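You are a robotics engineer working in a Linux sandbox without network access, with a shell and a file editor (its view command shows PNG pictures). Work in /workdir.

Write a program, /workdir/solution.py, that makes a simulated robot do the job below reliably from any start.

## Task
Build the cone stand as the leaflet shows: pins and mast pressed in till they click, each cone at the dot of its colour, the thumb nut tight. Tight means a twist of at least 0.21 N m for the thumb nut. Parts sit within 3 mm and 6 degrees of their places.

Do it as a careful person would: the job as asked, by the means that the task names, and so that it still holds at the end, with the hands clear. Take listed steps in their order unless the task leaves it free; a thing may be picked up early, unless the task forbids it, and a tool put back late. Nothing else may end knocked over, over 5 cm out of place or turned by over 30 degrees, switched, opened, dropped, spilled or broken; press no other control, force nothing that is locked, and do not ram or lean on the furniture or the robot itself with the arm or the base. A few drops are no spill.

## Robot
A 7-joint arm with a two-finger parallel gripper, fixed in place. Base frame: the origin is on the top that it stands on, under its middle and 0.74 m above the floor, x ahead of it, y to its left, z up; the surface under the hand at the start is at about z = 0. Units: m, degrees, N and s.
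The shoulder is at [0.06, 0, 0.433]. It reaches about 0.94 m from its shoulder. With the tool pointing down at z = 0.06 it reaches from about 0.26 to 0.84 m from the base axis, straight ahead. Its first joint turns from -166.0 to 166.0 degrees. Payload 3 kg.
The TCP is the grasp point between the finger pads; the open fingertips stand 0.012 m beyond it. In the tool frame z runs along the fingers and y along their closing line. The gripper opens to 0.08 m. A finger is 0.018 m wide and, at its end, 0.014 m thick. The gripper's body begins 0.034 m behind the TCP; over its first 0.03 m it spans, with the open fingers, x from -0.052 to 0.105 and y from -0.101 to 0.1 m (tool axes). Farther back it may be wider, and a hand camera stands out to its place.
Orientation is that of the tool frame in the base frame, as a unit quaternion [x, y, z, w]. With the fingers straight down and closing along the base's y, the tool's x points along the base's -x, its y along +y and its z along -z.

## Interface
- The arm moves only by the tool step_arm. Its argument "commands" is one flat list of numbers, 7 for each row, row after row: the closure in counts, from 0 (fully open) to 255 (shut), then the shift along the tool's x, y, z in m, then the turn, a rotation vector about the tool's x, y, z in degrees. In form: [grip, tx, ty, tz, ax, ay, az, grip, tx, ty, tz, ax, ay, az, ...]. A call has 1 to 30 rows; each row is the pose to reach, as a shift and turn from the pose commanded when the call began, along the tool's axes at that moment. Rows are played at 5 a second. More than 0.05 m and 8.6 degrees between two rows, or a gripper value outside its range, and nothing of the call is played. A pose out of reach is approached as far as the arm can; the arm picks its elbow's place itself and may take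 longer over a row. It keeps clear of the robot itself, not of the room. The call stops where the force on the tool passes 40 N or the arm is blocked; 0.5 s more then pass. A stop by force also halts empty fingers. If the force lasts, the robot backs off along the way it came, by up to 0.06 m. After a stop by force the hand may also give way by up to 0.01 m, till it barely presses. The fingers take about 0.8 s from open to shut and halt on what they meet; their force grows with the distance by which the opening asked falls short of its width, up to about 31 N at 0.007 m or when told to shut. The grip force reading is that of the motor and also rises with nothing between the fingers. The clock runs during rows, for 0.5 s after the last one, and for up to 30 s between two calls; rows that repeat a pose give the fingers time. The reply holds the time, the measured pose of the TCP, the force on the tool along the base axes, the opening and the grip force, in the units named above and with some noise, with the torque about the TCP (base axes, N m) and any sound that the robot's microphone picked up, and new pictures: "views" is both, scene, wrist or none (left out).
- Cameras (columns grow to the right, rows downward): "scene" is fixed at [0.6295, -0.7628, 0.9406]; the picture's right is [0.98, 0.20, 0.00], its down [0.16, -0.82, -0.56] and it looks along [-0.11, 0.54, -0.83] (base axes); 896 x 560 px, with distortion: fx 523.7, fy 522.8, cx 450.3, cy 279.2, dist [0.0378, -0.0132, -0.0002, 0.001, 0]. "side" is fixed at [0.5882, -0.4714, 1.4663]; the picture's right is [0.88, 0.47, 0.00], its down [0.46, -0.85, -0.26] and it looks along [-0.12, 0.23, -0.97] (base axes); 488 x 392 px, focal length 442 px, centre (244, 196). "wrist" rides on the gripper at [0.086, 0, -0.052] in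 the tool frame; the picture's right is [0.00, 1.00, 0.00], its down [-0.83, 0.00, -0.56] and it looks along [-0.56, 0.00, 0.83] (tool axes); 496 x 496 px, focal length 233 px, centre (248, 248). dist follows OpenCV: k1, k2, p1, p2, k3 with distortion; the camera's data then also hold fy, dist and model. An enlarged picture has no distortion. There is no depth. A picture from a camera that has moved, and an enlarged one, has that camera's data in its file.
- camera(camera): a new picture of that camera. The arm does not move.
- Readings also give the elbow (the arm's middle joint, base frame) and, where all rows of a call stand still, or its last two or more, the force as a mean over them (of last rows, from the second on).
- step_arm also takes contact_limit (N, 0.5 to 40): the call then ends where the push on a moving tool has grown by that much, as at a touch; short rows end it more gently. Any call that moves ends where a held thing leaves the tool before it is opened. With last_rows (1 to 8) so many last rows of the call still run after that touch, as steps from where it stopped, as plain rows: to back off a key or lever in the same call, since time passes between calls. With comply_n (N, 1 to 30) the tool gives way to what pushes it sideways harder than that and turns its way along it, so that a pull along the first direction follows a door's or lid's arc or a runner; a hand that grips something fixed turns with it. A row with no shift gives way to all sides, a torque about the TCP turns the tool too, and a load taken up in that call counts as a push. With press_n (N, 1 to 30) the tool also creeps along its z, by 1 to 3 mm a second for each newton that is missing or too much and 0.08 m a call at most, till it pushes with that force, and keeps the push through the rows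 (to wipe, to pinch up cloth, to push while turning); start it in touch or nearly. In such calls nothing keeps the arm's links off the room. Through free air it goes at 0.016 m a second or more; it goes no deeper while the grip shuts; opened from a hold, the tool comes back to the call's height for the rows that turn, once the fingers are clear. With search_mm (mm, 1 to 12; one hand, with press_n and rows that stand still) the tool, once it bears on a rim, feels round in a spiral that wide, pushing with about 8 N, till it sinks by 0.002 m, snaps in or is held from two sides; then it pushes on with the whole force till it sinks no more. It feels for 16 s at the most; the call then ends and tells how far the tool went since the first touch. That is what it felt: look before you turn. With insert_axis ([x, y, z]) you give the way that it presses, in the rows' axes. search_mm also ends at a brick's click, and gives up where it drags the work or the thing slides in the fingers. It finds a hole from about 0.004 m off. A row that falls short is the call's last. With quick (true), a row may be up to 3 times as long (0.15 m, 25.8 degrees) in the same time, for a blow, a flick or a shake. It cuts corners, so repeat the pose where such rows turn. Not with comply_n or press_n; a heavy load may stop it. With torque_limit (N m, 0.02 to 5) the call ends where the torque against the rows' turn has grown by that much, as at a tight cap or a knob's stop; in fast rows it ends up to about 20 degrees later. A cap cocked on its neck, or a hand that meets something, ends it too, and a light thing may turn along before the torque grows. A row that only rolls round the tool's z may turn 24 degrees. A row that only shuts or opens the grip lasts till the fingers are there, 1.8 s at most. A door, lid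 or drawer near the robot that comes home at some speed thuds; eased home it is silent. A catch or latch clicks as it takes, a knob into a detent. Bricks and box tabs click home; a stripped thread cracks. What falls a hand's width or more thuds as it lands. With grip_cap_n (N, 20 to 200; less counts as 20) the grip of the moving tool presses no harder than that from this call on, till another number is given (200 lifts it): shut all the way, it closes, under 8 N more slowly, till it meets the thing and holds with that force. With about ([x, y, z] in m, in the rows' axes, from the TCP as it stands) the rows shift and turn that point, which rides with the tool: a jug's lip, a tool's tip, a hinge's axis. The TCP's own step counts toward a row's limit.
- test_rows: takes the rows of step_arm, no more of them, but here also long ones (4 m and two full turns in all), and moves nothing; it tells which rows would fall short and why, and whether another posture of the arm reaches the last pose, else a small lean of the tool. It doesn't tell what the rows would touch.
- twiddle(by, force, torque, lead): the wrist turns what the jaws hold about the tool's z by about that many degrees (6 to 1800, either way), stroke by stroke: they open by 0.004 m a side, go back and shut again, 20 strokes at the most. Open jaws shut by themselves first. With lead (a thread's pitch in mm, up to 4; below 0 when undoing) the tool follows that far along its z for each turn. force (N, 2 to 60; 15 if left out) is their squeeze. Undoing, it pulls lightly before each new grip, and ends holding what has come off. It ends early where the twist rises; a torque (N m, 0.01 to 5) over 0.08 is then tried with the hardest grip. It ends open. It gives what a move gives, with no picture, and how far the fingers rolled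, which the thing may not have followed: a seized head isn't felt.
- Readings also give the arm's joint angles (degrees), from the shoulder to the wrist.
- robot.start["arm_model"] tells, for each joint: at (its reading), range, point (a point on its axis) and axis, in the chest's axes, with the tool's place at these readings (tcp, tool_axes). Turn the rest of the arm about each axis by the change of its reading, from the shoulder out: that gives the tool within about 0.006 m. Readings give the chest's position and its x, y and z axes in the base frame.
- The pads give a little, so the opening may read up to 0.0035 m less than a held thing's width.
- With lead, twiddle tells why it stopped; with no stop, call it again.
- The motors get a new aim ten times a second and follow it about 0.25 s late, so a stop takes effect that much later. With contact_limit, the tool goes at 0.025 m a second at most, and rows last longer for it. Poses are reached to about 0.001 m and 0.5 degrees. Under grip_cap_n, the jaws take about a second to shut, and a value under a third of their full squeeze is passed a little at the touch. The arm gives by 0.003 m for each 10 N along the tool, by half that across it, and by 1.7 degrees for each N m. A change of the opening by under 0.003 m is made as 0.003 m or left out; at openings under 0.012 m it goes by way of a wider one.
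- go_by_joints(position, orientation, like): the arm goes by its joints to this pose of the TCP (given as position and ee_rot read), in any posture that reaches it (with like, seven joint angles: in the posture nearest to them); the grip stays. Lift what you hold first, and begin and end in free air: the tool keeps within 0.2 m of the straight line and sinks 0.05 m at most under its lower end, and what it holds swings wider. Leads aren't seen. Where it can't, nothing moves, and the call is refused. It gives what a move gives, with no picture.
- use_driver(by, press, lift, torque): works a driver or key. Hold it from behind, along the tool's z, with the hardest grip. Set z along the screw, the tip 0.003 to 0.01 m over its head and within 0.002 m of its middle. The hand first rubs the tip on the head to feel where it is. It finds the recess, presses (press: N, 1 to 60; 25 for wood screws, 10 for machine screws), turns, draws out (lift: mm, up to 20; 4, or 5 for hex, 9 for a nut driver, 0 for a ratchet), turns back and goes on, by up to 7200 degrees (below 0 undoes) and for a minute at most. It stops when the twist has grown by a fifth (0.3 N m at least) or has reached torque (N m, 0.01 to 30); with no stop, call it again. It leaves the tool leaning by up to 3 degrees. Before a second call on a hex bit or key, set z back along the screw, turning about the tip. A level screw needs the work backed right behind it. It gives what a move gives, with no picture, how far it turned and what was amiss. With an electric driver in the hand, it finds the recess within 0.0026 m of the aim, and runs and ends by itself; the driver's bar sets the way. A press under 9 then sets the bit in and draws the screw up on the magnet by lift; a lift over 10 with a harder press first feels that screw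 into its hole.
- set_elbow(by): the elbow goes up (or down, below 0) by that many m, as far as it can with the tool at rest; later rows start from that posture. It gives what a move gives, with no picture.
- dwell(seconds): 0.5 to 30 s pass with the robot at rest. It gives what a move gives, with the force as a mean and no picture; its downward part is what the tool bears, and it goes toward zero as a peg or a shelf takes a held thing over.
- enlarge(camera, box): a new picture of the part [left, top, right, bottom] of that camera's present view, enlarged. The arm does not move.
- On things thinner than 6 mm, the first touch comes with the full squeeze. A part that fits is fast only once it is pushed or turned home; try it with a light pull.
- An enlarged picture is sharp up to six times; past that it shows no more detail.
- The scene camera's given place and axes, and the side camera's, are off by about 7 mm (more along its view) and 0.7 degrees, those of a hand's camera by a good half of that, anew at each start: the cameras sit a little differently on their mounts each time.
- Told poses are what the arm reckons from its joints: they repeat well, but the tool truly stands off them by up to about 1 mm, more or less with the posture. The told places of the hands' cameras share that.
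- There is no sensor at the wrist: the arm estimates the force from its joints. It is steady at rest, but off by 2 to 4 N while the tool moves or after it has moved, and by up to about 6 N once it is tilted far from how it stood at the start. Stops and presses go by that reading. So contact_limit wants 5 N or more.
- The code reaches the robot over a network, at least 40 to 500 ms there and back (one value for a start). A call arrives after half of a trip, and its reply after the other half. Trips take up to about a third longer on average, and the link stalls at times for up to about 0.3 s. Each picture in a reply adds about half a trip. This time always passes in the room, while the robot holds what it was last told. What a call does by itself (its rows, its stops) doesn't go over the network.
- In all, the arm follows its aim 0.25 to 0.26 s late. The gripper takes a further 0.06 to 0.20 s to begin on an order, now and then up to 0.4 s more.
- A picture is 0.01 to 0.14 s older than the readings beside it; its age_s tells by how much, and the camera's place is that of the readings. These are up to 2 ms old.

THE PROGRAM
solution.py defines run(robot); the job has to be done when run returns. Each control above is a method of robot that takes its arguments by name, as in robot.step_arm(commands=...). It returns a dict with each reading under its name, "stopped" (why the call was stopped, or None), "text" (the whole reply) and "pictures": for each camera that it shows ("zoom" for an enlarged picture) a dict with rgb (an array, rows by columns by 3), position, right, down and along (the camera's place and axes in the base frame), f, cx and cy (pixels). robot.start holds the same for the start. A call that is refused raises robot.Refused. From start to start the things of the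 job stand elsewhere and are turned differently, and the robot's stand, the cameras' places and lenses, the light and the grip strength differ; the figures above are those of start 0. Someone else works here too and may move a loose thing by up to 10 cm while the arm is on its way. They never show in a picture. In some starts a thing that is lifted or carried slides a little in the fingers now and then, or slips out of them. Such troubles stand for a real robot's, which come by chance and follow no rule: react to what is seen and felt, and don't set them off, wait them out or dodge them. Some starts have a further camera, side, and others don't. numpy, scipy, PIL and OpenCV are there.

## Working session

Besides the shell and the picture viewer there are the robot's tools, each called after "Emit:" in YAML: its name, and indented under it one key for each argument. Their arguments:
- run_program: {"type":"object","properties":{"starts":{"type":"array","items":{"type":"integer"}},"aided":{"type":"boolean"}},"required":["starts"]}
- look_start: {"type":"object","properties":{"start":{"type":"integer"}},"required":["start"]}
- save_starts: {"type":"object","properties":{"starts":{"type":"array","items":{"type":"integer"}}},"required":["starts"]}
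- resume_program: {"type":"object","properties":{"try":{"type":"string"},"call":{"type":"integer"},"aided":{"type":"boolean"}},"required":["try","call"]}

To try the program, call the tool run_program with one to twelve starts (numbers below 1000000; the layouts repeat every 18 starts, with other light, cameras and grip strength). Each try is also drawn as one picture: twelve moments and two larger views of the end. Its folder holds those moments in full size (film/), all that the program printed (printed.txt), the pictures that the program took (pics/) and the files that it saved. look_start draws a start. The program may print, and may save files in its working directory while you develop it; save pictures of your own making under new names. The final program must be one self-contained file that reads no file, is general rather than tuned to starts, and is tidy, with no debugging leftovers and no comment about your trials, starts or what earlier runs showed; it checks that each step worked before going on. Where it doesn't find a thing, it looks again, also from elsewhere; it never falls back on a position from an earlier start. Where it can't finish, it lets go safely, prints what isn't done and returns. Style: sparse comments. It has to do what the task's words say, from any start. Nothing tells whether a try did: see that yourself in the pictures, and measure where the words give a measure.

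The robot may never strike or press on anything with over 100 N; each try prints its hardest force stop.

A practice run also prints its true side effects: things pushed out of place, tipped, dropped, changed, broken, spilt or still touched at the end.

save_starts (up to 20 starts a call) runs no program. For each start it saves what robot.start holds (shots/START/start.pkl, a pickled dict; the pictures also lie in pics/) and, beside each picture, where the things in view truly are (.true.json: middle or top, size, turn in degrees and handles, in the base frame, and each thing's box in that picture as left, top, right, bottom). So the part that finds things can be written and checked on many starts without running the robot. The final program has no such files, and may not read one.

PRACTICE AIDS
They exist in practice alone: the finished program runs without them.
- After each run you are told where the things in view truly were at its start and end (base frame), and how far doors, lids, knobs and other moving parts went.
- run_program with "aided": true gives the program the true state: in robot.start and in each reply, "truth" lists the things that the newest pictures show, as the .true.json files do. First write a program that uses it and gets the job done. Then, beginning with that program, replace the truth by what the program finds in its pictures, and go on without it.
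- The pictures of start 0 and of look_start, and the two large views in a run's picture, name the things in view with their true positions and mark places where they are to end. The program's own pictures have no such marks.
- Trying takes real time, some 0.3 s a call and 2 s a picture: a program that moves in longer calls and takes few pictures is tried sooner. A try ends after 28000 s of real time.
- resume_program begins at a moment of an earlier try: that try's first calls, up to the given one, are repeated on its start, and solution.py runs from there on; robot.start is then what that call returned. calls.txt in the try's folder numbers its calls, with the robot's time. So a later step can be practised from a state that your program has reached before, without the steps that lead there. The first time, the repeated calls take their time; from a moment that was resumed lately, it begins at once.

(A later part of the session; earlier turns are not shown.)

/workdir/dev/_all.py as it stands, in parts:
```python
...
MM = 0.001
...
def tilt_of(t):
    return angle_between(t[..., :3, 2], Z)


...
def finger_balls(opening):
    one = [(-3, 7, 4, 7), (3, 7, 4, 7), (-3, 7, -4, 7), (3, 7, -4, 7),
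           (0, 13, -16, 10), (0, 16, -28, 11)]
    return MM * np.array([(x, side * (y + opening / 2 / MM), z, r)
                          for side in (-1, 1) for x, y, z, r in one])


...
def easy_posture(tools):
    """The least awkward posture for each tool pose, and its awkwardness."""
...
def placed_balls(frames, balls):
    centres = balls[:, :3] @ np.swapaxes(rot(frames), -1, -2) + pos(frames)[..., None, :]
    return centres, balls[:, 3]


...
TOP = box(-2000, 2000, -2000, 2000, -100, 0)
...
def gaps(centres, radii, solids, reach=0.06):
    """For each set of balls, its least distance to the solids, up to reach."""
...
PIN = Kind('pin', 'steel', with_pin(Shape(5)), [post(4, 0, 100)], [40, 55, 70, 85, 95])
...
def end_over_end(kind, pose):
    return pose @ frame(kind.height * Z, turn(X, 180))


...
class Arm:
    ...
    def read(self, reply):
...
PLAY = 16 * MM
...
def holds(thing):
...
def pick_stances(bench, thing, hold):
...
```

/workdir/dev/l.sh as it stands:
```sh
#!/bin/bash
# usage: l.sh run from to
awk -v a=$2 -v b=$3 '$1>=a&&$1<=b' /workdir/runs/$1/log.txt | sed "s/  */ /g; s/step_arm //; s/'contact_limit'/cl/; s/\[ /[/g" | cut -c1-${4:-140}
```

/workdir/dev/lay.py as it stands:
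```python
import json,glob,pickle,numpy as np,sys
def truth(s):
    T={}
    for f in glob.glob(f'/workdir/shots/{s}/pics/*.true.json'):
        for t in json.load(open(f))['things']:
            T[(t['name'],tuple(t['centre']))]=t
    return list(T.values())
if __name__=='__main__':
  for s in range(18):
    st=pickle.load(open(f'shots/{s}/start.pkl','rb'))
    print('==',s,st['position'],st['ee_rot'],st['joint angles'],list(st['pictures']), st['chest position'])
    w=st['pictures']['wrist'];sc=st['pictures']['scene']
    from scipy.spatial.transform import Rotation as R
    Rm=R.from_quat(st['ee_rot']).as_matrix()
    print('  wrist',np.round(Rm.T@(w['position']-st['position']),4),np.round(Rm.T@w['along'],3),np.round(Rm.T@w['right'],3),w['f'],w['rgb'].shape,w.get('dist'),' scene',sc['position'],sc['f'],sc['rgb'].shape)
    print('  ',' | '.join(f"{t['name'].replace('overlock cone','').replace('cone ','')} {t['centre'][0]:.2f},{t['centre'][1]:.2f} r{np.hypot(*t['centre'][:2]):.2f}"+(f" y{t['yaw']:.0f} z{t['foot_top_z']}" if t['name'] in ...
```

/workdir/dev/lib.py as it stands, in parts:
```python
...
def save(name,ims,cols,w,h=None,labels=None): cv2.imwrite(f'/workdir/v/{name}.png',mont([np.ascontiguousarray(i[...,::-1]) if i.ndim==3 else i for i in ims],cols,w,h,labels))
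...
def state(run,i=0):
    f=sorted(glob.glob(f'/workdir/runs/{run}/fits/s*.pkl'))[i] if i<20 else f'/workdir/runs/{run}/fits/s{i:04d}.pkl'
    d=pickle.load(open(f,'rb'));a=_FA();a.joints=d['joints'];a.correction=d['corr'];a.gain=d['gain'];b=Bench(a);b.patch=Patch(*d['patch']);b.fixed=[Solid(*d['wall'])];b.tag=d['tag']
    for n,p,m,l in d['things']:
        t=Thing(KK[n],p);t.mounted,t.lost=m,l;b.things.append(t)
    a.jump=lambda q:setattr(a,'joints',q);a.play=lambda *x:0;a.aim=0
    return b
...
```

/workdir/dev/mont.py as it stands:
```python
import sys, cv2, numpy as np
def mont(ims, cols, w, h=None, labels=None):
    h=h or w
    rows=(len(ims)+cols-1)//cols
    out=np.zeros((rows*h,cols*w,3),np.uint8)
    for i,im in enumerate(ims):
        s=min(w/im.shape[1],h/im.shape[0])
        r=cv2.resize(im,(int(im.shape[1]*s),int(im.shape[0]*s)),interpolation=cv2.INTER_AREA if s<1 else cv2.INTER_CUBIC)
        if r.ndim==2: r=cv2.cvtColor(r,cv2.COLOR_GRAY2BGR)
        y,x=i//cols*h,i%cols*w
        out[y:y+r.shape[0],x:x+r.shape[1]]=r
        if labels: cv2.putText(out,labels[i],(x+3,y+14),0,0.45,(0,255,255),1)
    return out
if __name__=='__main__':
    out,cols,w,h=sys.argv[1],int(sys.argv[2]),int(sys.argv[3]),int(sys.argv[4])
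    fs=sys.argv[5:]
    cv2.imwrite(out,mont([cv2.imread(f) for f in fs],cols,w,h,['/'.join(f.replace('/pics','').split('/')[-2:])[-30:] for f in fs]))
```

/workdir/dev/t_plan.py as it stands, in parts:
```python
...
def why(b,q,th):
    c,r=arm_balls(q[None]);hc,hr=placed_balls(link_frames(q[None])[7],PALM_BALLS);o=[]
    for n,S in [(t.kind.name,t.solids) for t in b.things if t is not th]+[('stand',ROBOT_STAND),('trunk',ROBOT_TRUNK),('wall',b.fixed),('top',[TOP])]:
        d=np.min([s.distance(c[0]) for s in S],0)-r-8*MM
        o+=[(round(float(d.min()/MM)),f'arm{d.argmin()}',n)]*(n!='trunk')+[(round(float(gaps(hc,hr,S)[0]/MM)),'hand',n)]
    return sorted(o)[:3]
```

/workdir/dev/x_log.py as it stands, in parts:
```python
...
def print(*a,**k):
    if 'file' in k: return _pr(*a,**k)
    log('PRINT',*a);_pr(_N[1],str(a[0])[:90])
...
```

View /workdir/v/a.png

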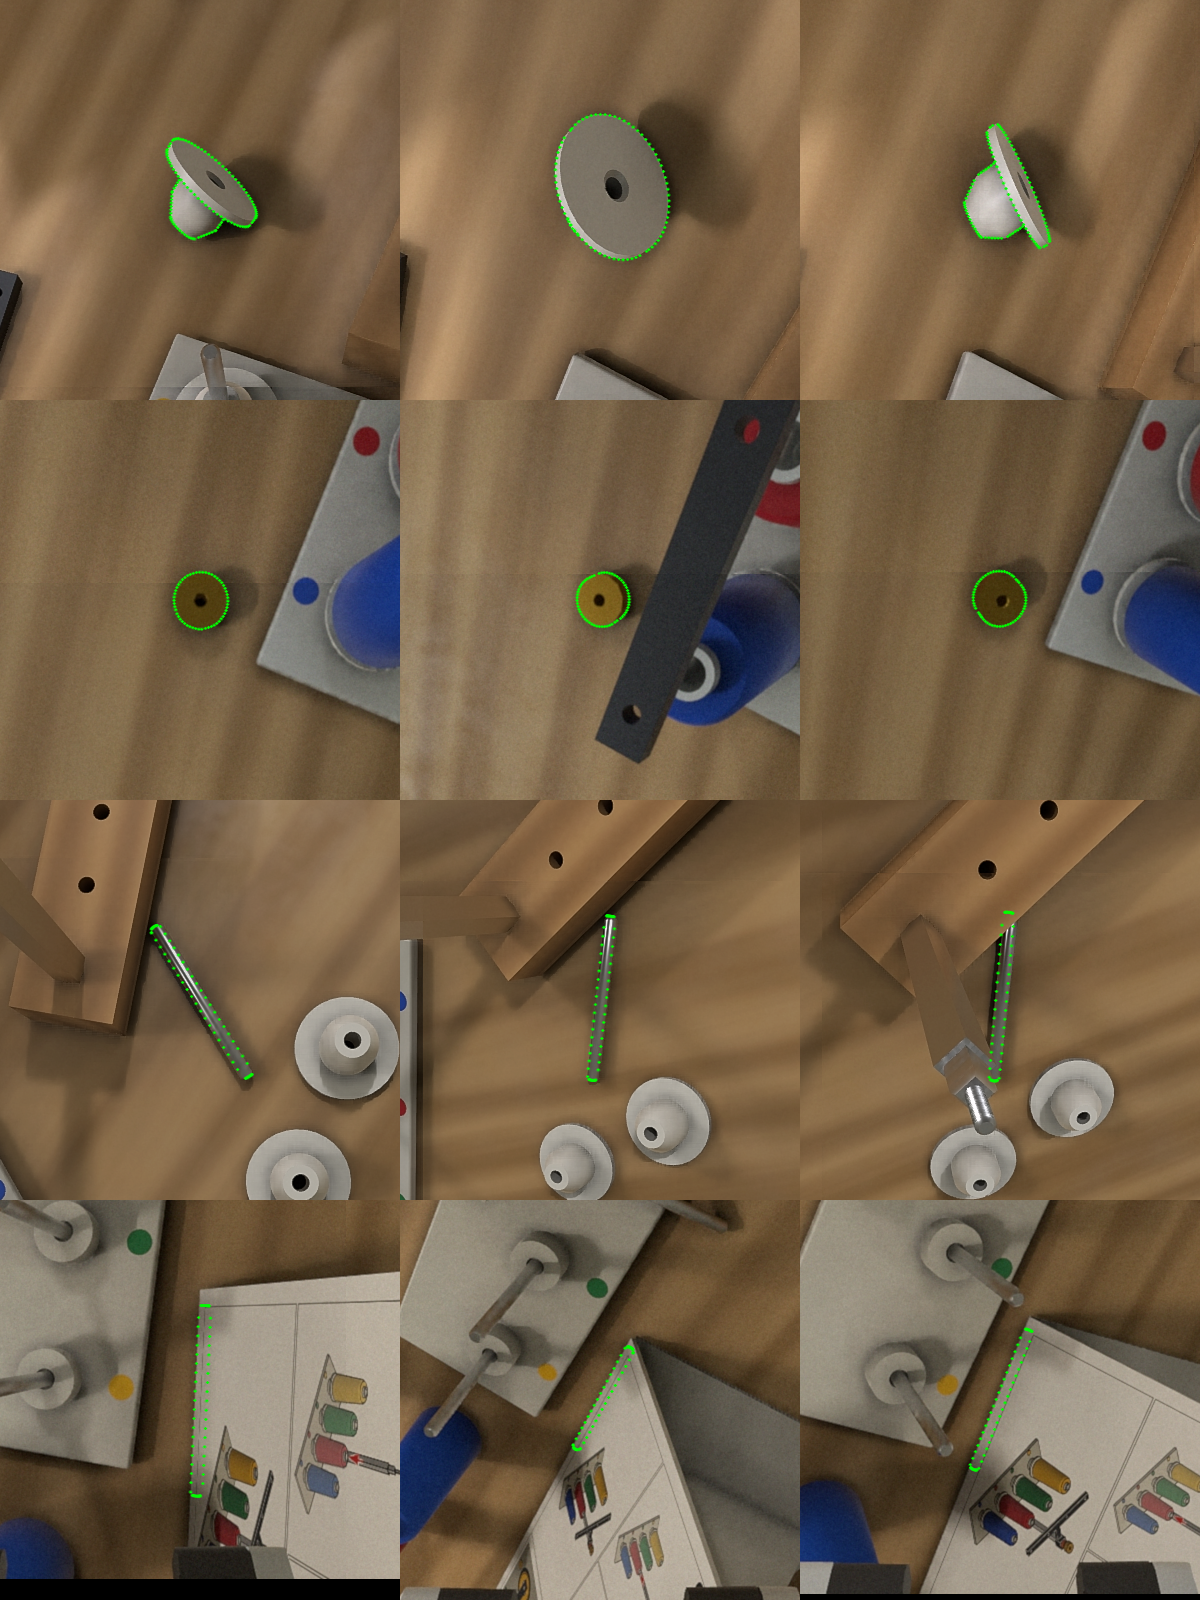

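```bash
cd /workdir; grep -E "left the tool|left the fingers" runs/01[2-6]*/log.txt | grep PRINT | cut -c6-100; echo; grep -E "SLID" runs/01[4-6]*/log.txt | cut -c6-100 | awk '{print}' | head -70
cat > /tmp/b.py <<'E'
exec(open('/workdir/dev/t_plan.py').read().split("if __name__")[0])
exec('def why'+open('/workdir/dev/t_plan.py').read().split("def why")[1])
for run,n in (('016_start108',512),('016_start168',200)):
    b=state(run,n);th=b.things[b.tag];th.pose=pickle.load(open(f'/tmp/{run}.pkl','rb'));th.lost=False
    for k in range(1+(th.kind is PIN)):
        for h in holds(th):
            T=th.pose@h.pose;P=pick_stances(b,th,h);q=easy_posture(T)[0][0]
            if T[2,2]<-.3: print(run[-3:],f'w{h.width/MM:.0f} lean{180-tilt_of(h.pose):.0f} world{180-tilt_of(T):.0f}',len(P),why(b,q,th) if not np.isnan(q).any() else 'noik',round(gaps(*placed_balls(T[None],finger_balls(h.width+PLAY)),[TOP])[0]/MM,1))
        th.pose=end_over_end(PIN,th.pose)
E
python /tmp/b.py | awk 'NR%2==0' | cut -c1-130 | head -50
```

```text
012_start32/log.txt: 271 PRINT seat: the arm was stopped on its way: the held thing left the to
013_start900010/log.txt:  86 PRINT pinlifting it was stopped: stopped in row 5: the held thing 
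014_start57/log.txt: 125 PRINT pin: the arm was stopped on its way: the held thing left the too
015_start57/log.txt: 392 PRINT red cone: lifting it was stopped: stopped in row 6: the held thi
015_start57/log.txt: 486 PRINT mast: lifting it was stopped: stopped in row 6: the held thing l
015_start57/log.txt: 559 PRINT thread guide: lifting it was stopped: stopped in row 4: the held
016_start127/log.txt: 262 PRINT seat: lifting it was stopped: stopped in row 4: the held thing 
016_start148/log.txt: 325 PRINT seat: lifting it was stopped: stopped in row 8: the held thing 
016_start187/log.txt: 298 PRINT seat: lifting it was stopped: stopped in row 6: the held thing 
016_start207/log.txt: 158 PRINT pin: the arm was stopped on its way: the held thing left the to

015_start30/log.txt: 447 SLID mast [ 1.1  0.1 -0.1 -0.2 -5.5 -0.4]
015_start38/log.txt:  86 SLID pin [-4.4  0.4 29.5 -0.2 -2.2 -0.3]
015_start38/log.txt:  96 SLID pin [-2.3 -0.2  1.4 -0.  -0.3 -0.1]
015_start38/log.txt: 618 SLID yellow cone [ 0.1 -0.  16.5 -0.2 -2.1 -0.1]
015_start38/log.txt: 625 SLID yellow cone [ 0.1  0.2  6.9  0.2 -0.7  0.3]
015_start57/log.txt: 659 SLID thumb nut [-1.   0.1  2.8 -0.  -0.  -0.1]
016_start108/log.txt: 132 SLID pin [-3.8  0.4  0.3 -0.   4.4 -1.6]
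016_start108/log.txt: 223 SLID pin [15.3 -0.2 -6.7  0.1 17.6  0.2]
016_start108/log.txt: 230 SLID pin [-12.9   0.4   0.9  -0.1 -18.1  -0.2]
016_start108/log.txt: 348 SLID pin [-6.3 -0.1 13.5  0.1 14.4 -0. ]
016_start108/log.txt: 354 SLID pin [ 6.4  0.1 -6.8 -0.1 -5.  -0.3]
016_start108/log.txt: 359 SLID pin [ 1.   0.2 -4.  -0.  -9.3  0.1]
016_start148/log.txt: 193 SLID pin [15.7 -0.1 -2.5  0.1 25.  -0. ]
016_start148/log.txt: 199 SLID pin [-14.3   0.3  -1.6  -0.1 -26.4   0.1]
016_start148/log.txt: 372 SLID seat [ 0.   0.1  4.9 -0.1 -0.6  0. ]
016_start148/log.txt: 622 SLID blue cone [-0.6 -0.3  2.7 -0.2 -0.7 -0.2]
016_start148/log.txt:1108 SLID thread guide [-2.   0.3  1.7 -0.   2.1 -0.7]
016_start148/log.txt:1117 SLID thread guide [ 5.5  0.1 -4.1 -0.  10.3  0.1]
016_start148/log.txt:1123 SLID thread guide [-7.3  0.2  3.6 -0.1 -9.1 -0.5]
016_start148/log.txt:1132 SLID thread guide [ 3.   0.1 -1.4  0.   0.5 -1.3]
016_start207/log.txt: 205 SLID pin [-4.9 -0.1  0.8  0.1  5.3 -0.4]
016_start207/log.txt: 235 SLID pin [  7.8  -0.  -13.   -0.4  17.8   2.3]
016_start207/log.txt: 240 SLID pin [ -6.3   0.    6.5   0.2 -26.5   1.6]
108 w30 lean55 world72 0 [(-66, 'hand', 'top'), (-19, 'hand', 'seat'), (-8, 'arm21', 'thread guide')] 1.9
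108 w30 lean65 world62 0 [(-61, 'hand', 'top'), (-11, 'hand', 'seat'), (-4, 'hand', 'base')] 2.1
108 w30 lean78 world49 0 [(-35, 'hand', 'top'), (-6, 'hand', 'seat'), (2, 'hand', 'pin')] 2.9
108 w30 lean90 world37 0 [(-10, 'hand', 'top'), (1, 'hand', 'seat'), (1, 'hand', 'thread guide')] 4.2
108 w30 lean102 world25 0 [(1, 'arm24', 'pin'), (4, 'hand', 'pin'), (8, 'hand', 'seat')] 2.9
108 w56 lean55 world72 0 [(-69, 'hand', 'top'), (-11, 'hand', 'seat'), (-6, 'hand', 'base')] 10.9
108 w56 lean65 world62 0 [(-52, 'hand', 'top'), (-5, 'hand', 'seat'), (2, 'hand', 'pin')] 11.0
108 w56 lean78 world49 0 [(-26, 'hand', 'top'), (1, 'arm25', 'pin'), (2, 'hand', 'pin')] 11.8
108 w56 lean90 world37 0 [(-1, 'hand', 'top'), (2, 'arm24', 'pin'), (3, 'hand', 'pin')] 13.1
108 w56 lean102 world25 59 [(4, 'arm24', 'pin'), (11, 'hand', 'pin'), (21, 'hand', 'seat')] 11.8
168 w8 lean45 world43 0 [(-24, 'hand', 'top'), (-18, 'hand', 'seat'), (6, 'hand', 'seat')] 3.5
168 w8 lean45 world43 0 [(-24, 'hand', 'top'), (-8, 'hand', 'seat'), (13, 'hand', 'seat')] 3.8
168 w8 lean55 world33 0 [(-8, 'hand', 'seat'), (-4, 'hand', 'top'), (10, 'hand', 'seat')] 3.9
168 w8 lean55 world33 0 [(-4, 'hand', 'top'), (-2, 'hand', 'seat'), (13, 'hand', 'seat')] 3.9
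168 w8 lean65 world23 0 [(-2, 'hand', 'seat'), (14, 'hand', 'seat'), (15, 'hand', 'top')] 3.6
168 w8 lean65 world23 0 [(7, 'hand', 'seat'), (15, 'hand', 'seat'), (15, 'hand', 'top')] 3.6
168 w8 lean78 world10 0 [(-18, 'arm15', 'mast'), (12, 'hand', 'seat'), (18, 'hand', 'seat')] 2.9
168 w8 lean78 world10 0 [(-12, 'arm15', 'mast'), (15, 'hand', 'seat'), (18, 'hand', 'seat')] 3.2
168 w8 lean90 world2 0 [(-19, 'arm15', 'mast'), (20, 'hand', 'seat'), (21, 'hand', 'rack')] 2.1
168 w8 lean90 world2 0 [(-24, 'arm15', 'mast'), (20, 'hand', 'seat'), (29, 'hand', 'rack')] 2.4
168 w8 lean102 world14 0 [(-18, 'arm16', 'mast'), (7, 'hand', 'mast'), (16, 'hand', 'rack')] 3.1
168 w8 lean102 world14 0 [(-26, 'arm16', 'mast'), (17, 'hand', 'mast'), (22, 'hand', 'rack')] 3.4
168 w8 lean45 world47 0 noik 2.5
168 w8 lean45 world47 0 noik 2.5
168 w8 lean55 world37 0 noik 2.6
168 w8 lean55 world37 0 noik 2.6
168 w8 lean65 world27 0 [(-21, 'hand', 'rack'), (-19, 'hand', 'mast'), (-18, 'arm23', 'mast')] 2.5
168 w8 lean65 world27 0 [(-14, 'hand', 'rack'), (-12, 'hand', 'mast'), (-8, 'arm23', 'mast')] 2.5
168 w8 lean78 world14 0 [(-36, 'arm23', 'mast'), (-31, 'hand', 'mast'), (-4, 'hand', 'rack')] 1.8
168 w8 lean78 world14 0 [(-35, 'arm23', 'mast'), (-23, 'hand', 'mast'), (-4, 'hand', 'rack')] 1.8
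168 w8 lean90 world2 0 [(-37, 'arm22', 'mast'), (-24, 'hand', 'mast'), (11, 'hand', 'rack')] 0.8
168 w8 lean90 world2 0 [(-32, 'hand', 'mast'), (-31, 'arm22', 'mast'), (11, 'hand', 'rack')] 0.8
168 w8 lean102 world10 0 [(-22, 'arm22', 'mast'), (-4, 'hand', 'mast'), (10, 'hand', 'rack')] 1.6
168 w8 lean102 world10 0 [(-30, 'arm22', 'mast'), (-14, 'hand', 'mast'), (10, 'hand', 'rack')] 1.6
```

```bash
cd /workdir; for a in "108 110 175" "108 205 240" "108 330 375" "148 175 215" "207 190 285"; do set -- $a; echo "== $a"; dev/l.sh 016_start$1 $2 $3 110 | grep -E "fit|TAKE|PRINT|snap" | grep -v "refit base" | cut -c1-90; done
```

```text
== 108 110 175
 123 fit 4 refit washer 0.98 n85 [-1.2 -0.4 0. 0. 0. -0. ]
 123 TAKE pin [396.02 -28.07 14.08] lean 34 cost 1.6
 126 fit 5 refit pin 0.76 n53 [-0.1 0.2 0. -0. -0. 0. ]
 128 fit 6 refit pin 0.76 n54 [0.2 0.1 0. 0. -0. 0. ]
 132 fit 7 hand pin 0.74 n50 [-3.8 0.4 0.3 -0. 4.4 -1.6]
 138 fit 9 hand pin 0.80 n48 [0.2 -0.5 0.4 0.1 0. 0.1]
 142 fit 11 hand pin 0.75 n48 [-0.2 0. -0.1 0. -0. -0.2]
 166 fit 12 home0 pin 0.05 n43 [-0.9 -1.2 -3.6 0.2 -0.2 -97.6]
 170 fit 14 home0 pin 0.05 n61 [-1.9 -1. -3.6 0.2 -0.2 -97.3]
 174 fit 16 home0 pin 0.07 n60 [-1.3 -0.6 -3.6 0.2 -0.2 -97.3]
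 174 PRINT pin: it is not in its place
== 108 205 240
 214 TAKE pin [403.71 -206.21 3.94] lean 11 cost 4.0
 217 fit 22 refit pin 0.78 n79 [0.6 -1.1 -0. 0. 0. -0.1]
 219 fit 23 refit pin 0.76 n78 [0.4 0.2 -0. -0. -0. 0.1]
 223 fit 24 hand pin 0.76 n54 [15.3 -0.2 -6.7 0.1 17.6 0.2]
 230 fit 26 hand pin 0.74 n69 [-12.9 0.4 0.9 -0.1 -18.1 -0.2]
 235 fit 28 hand pin 0.67 n72 [0. 0.1 0.1 -0. 0. -0.2]
 239 fit 30 hand pin 0.72 n70 [-0.1 -0.1 -0.3 0. -0.1 0. ]
== 108 330 375
 338 TAKE pin [343.67 115.98 5.65] lean 25 cost 2.8
 342 fit 37 refit pin 0.67 n78 [-1.8 -0.7 -0. 0. 0. -0.6]
 344 fit 38 refit pin 0.74 n77 [2.6 2.1 -0. -0. 0. -0. ]
 348 fit 39 hand pin 0.86 n51 [-6.3 -0.1 13.5 0.1 14.4 -0. ]
 354 fit 41 hand pin 0.61 n54 [6.4 0.1 -6.8 -0.1 -5. -0.3]
 359 fit 43 hand pin 0.76 n57 [1. 0.2 -4. -0. -9.3 0.1]
 364 fit 45 hand pin 0.79 n57 [0.1 -0.1 0.1 0. -0.1 -0.1]
 368 fit 47 hand pin 0.88 n57 [-0.2 -0.1 -0.4 0. 0. 0. ]
 374 {} [475.6 -162. 91.5] F [-1.8 0.2 6.6] op 6.7 {'heard': 'snap'}
== 148 175 215
 184 TAKE pin [59.35 408.95 4.08] lean 10 cost 2.4
 187 fit 20 refit pin 0.89 n79 [-0.5 -0.6 0. 0. -0. 0.3]
 189 fit 21 refit pin 0.88 n77 [-0.2 -0.3 0. -0. 0. 0.6]
 193 fit 22 hand pin 0.74 n53 [15.7 -0.1 -2.5 0.1 25. -0. ]
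 199 fit 24 hand pin 0.73 n71 [-14.3 0.3 -1.6 -0.1 -26.4 0.1]
 204 fit 26 hand pin 0.52 n72 [-0.1 -0.1 -0.3 0. -0. -0. ]
 205 fit 27 hand pin 0.63 n67 [-0.1 -0.1 -0.3 0. -0. -0. ]
 209 fit 29 hand pin 0.69 n70 [0.1 -0.1 0. 0. -0.1 0.1]
 211 {cl: 10} [520. 210.5 90.2] F [0. 0.6 -9.8] op 6.5 stopped in row 8: TOUCH {'heard': '
== 207 190 285
 190 TAKE pin [478.09 -129.1 14.79] lean 45 cost 4.5
 193 fit 20 refit pin 0.64 n62 [2.8 -1.3 0. 0. -0. 1.8]
 195 fit 21 refit pin 0.53 n62 [-2.8 1.7 0. -0. 0. -2.2]
 199 fit 22 hand pin 0.62 n53 [-0.1 -0.1 0.1 0.1 -0. -1.3]
 205 fit 24 hand pin 0.78 n52 [-4.9 -0.1 0.8 0.1 5.3 -0.4]
 210 fit 26 hand pin 0.86 n52 [-0.1 0. 0.2 -0. -0. 0.3]
 214 fit 28 hand pin 0.82 n52 [-0.1 0.1 -0. -0. -0. 0.1]
 232 PRINT pin: it does not go down
 235 fit 29 hand pin 0.62 n30 [7.8 -0. -13. -0.4 17.8 2.3]
 240 fit 31 hand pin 0.88 n52 [-6.3 0. 6.5 0.2 -26.5 1.6]
 245 fit 33 hand pin 0.88 n53 [0.3 -0.1 0.3 0. 0.1 -0.3]
 249 fit 35 hand pin 0.81 n53 [-0.1 0.2 -0.1 -0. -0. -0.1]
 276 fit 36 home0 pin 0.09 n57 [-0.3 -2.5 -4.2 0.1 0.1 172.2]
 280 fit 38 home0 pin 0.11 n60 [-0.1 -1.4 -4.2 0.1 0.1 172.3]
 284 fit 40 home0 pin 0.15 n60 [0.2 -1.8 -4.2 0.1 0.1 172.3]
 284 PRINT pin: it is not in its place
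```

```bash
cd /workdir; dev/l.sh 016_start108 140 166 120 | grep -v fit; echo; dev/l.sh 016_start207 212 276 120 | grep -v fit
cat > /tmp/a.py <<'E'
exec(open('/workdir/dev/lib.py').read())
ims=[]
for run,ns in (('108',(7,11,12,24,28)),('207',(22,28,29,35,36))):
  for n in ns: ims.append(cv2.imread(f'/workdir/runs/016_start{run}/fits/{n:03d}.jpg')[...,::-1])
save('a',ims,5,380)
E
python /tmp/a.py
```

```text
 144 {cl: 10} [415.1 -111.6 105.5] F [0.6 0.5 -0.7] op 6.7 stopped in row 3: TOUCH 
 146 {cl: 10} [413.9 -109.1 105.5] F [0.9 0.3 -1.5] op 6.7 stopped in row 4: TOUCH 
 148 {cl: 10} [417.2 -112.5 104.9] F [0.5 -0.6 -1.3] op 6.7 stopped in row 4: TOUCH 
 150 {cl: 10} [412.6 -111.2 104.5] F [-0.6 -0.4 -0.8] op 6.7 stopped in row 4: TOUCH 
 152 {cl: 10} [416.9 -110.6 104.2] F [0. -0.8 -2.1] op 6.7 stopped in row 4: TOUCH 
 154 {cl: 10} [416.3 -110.1 103.8] F [1.5 0. -0.7] op 6.7 stopped in row 4: TOUCH 
 156 {cl: 10} [414.5 -112.4 102.6] F [0. -0.1 -1.9] op 6.7 stopped in row 4: TOUCH 
 157 {cl: 10} [413.1 -112.5 86.9] F [1. 1. -0.5] op 6.7 
 160 {} [414.4 -113.5 85.1] F [2. -1.7 9.9] op 6.7 
 161 {} [415.3 -114.7 84.4] F [2.8 -2.9 12.8] op 6.7 
 162 {} [416.5 -115.1 83.7] F [3.8 -4.3 14.8] op 7.0 
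 164 {} [413.8 -112.3 84.3] F [0.67 0.15 -0.51] op 22.7 {'heard': 'thud'}

 216 {cl: 10} [495. -147.1 104.7] F [-2. 1.9 4.7] op 6.9 stopped in row 4: TOUCH 
 218 {cl: 10} [494.9 -146.3 104.8] F [0.7 2.2 4.7] op 6.9 stopped in row 4: TOUCH 
 220 {cl: 10} [493.2 -147.5 104.9] F [-1.2 0.4 5.2] op 6.9 stopped in row 4: TOUCH 
 222 {cl: 10} [493.8 -146.1 104.5] F [-1.5 0.9 3.5] op 6.9 stopped in row 4: TOUCH 
 224 {cl: 10} [494.7 -148.6 104.3] F [-1.1 2.5 4.8] op 6.9 stopped in row 4: TOUCH 
 226 {cl: 10} [496.2 -146.8 104.1] F [-1.9 1.3 3. ] op 6.9 stopped in row 4: TOUCH 
 228 {cl: 10} [492.5 -146.6 104.1] F [-3.1 1.8 4.8] op 6.9 stopped in row 4: TOUCH 
 230 {cl: 10} [496.3 -144.6 103.4] F [-1.2 1.9 3.3] op 6.9 stopped in row 5: TOUCH 
 232 {cl: 10} [492.2 -149.7 103.4] F [-0.6 2.7 5. ] op 6.9 stopped in row 5: TOUCH 
 232 PRINT pin: it does not go down
 233 dwell {'seconds': 1} [492.2 -149.7 103.4] F [-0.71 2.93 4.53] op 6.9 
 235 SLID pin [7.8 -0. -13. -0.4 17.8 2.3]
 240 SLID pin [-6.3 0. 6.5 0.2 -26.5 1.6]
 251 {cl: 10} [497.4 -140.1 104.2] F [-1.8 1.6 3.6] op 6.9 stopped in row 6: TOUCH 
 252 {cl: 10} [497.2 -141.1 103.6] F [-2.4 1.1 3.8] op 6.9 stopped in row 4: TOUCH 
 254 {cl: 10} [497.6 -139. 103. ] F [-2.9 2.6 2.7] op 6.9 stopped in row 5: TOUCH 
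 255 {cl: 10} [497.4 -139.7 102.7] F [-2.9 1.1 2.9] op 6.9 stopped in row 3: TOUCH 
 257 {cl: 10} [495.2 -140.6 102.9] F [-2.4 1.6 2.7] op 6.9 stopped in row 4: TOUCH 
 258 {cl: 10} [495.1 -140.8 102.7] F [-1.4 1.8 3.6] op 6.9 stopped in row 3: TOUCH 
 260 {cl: 10} [496.5 -139.2 101.9] F [-0.5 3.1 4.5] op 6.9 stopped in row 5: TOUCH 
 261 {cl: 10} [496.9 -139.6 100.7] F [-0.5 2.5 4.4] op 6.9 stopped in row 4: TOUCH 
 262 {cl: 10} [496.5 -138.9 99.8] F [-2.7 -0.7 2.9] op 6.9 stopped in row 3: TOUCH 
 264 {cl: 10} [497. -142.2 98.2] F [-0.2 1.9 4.2] op 6.9 stopped in row 5: TOUCH 
```

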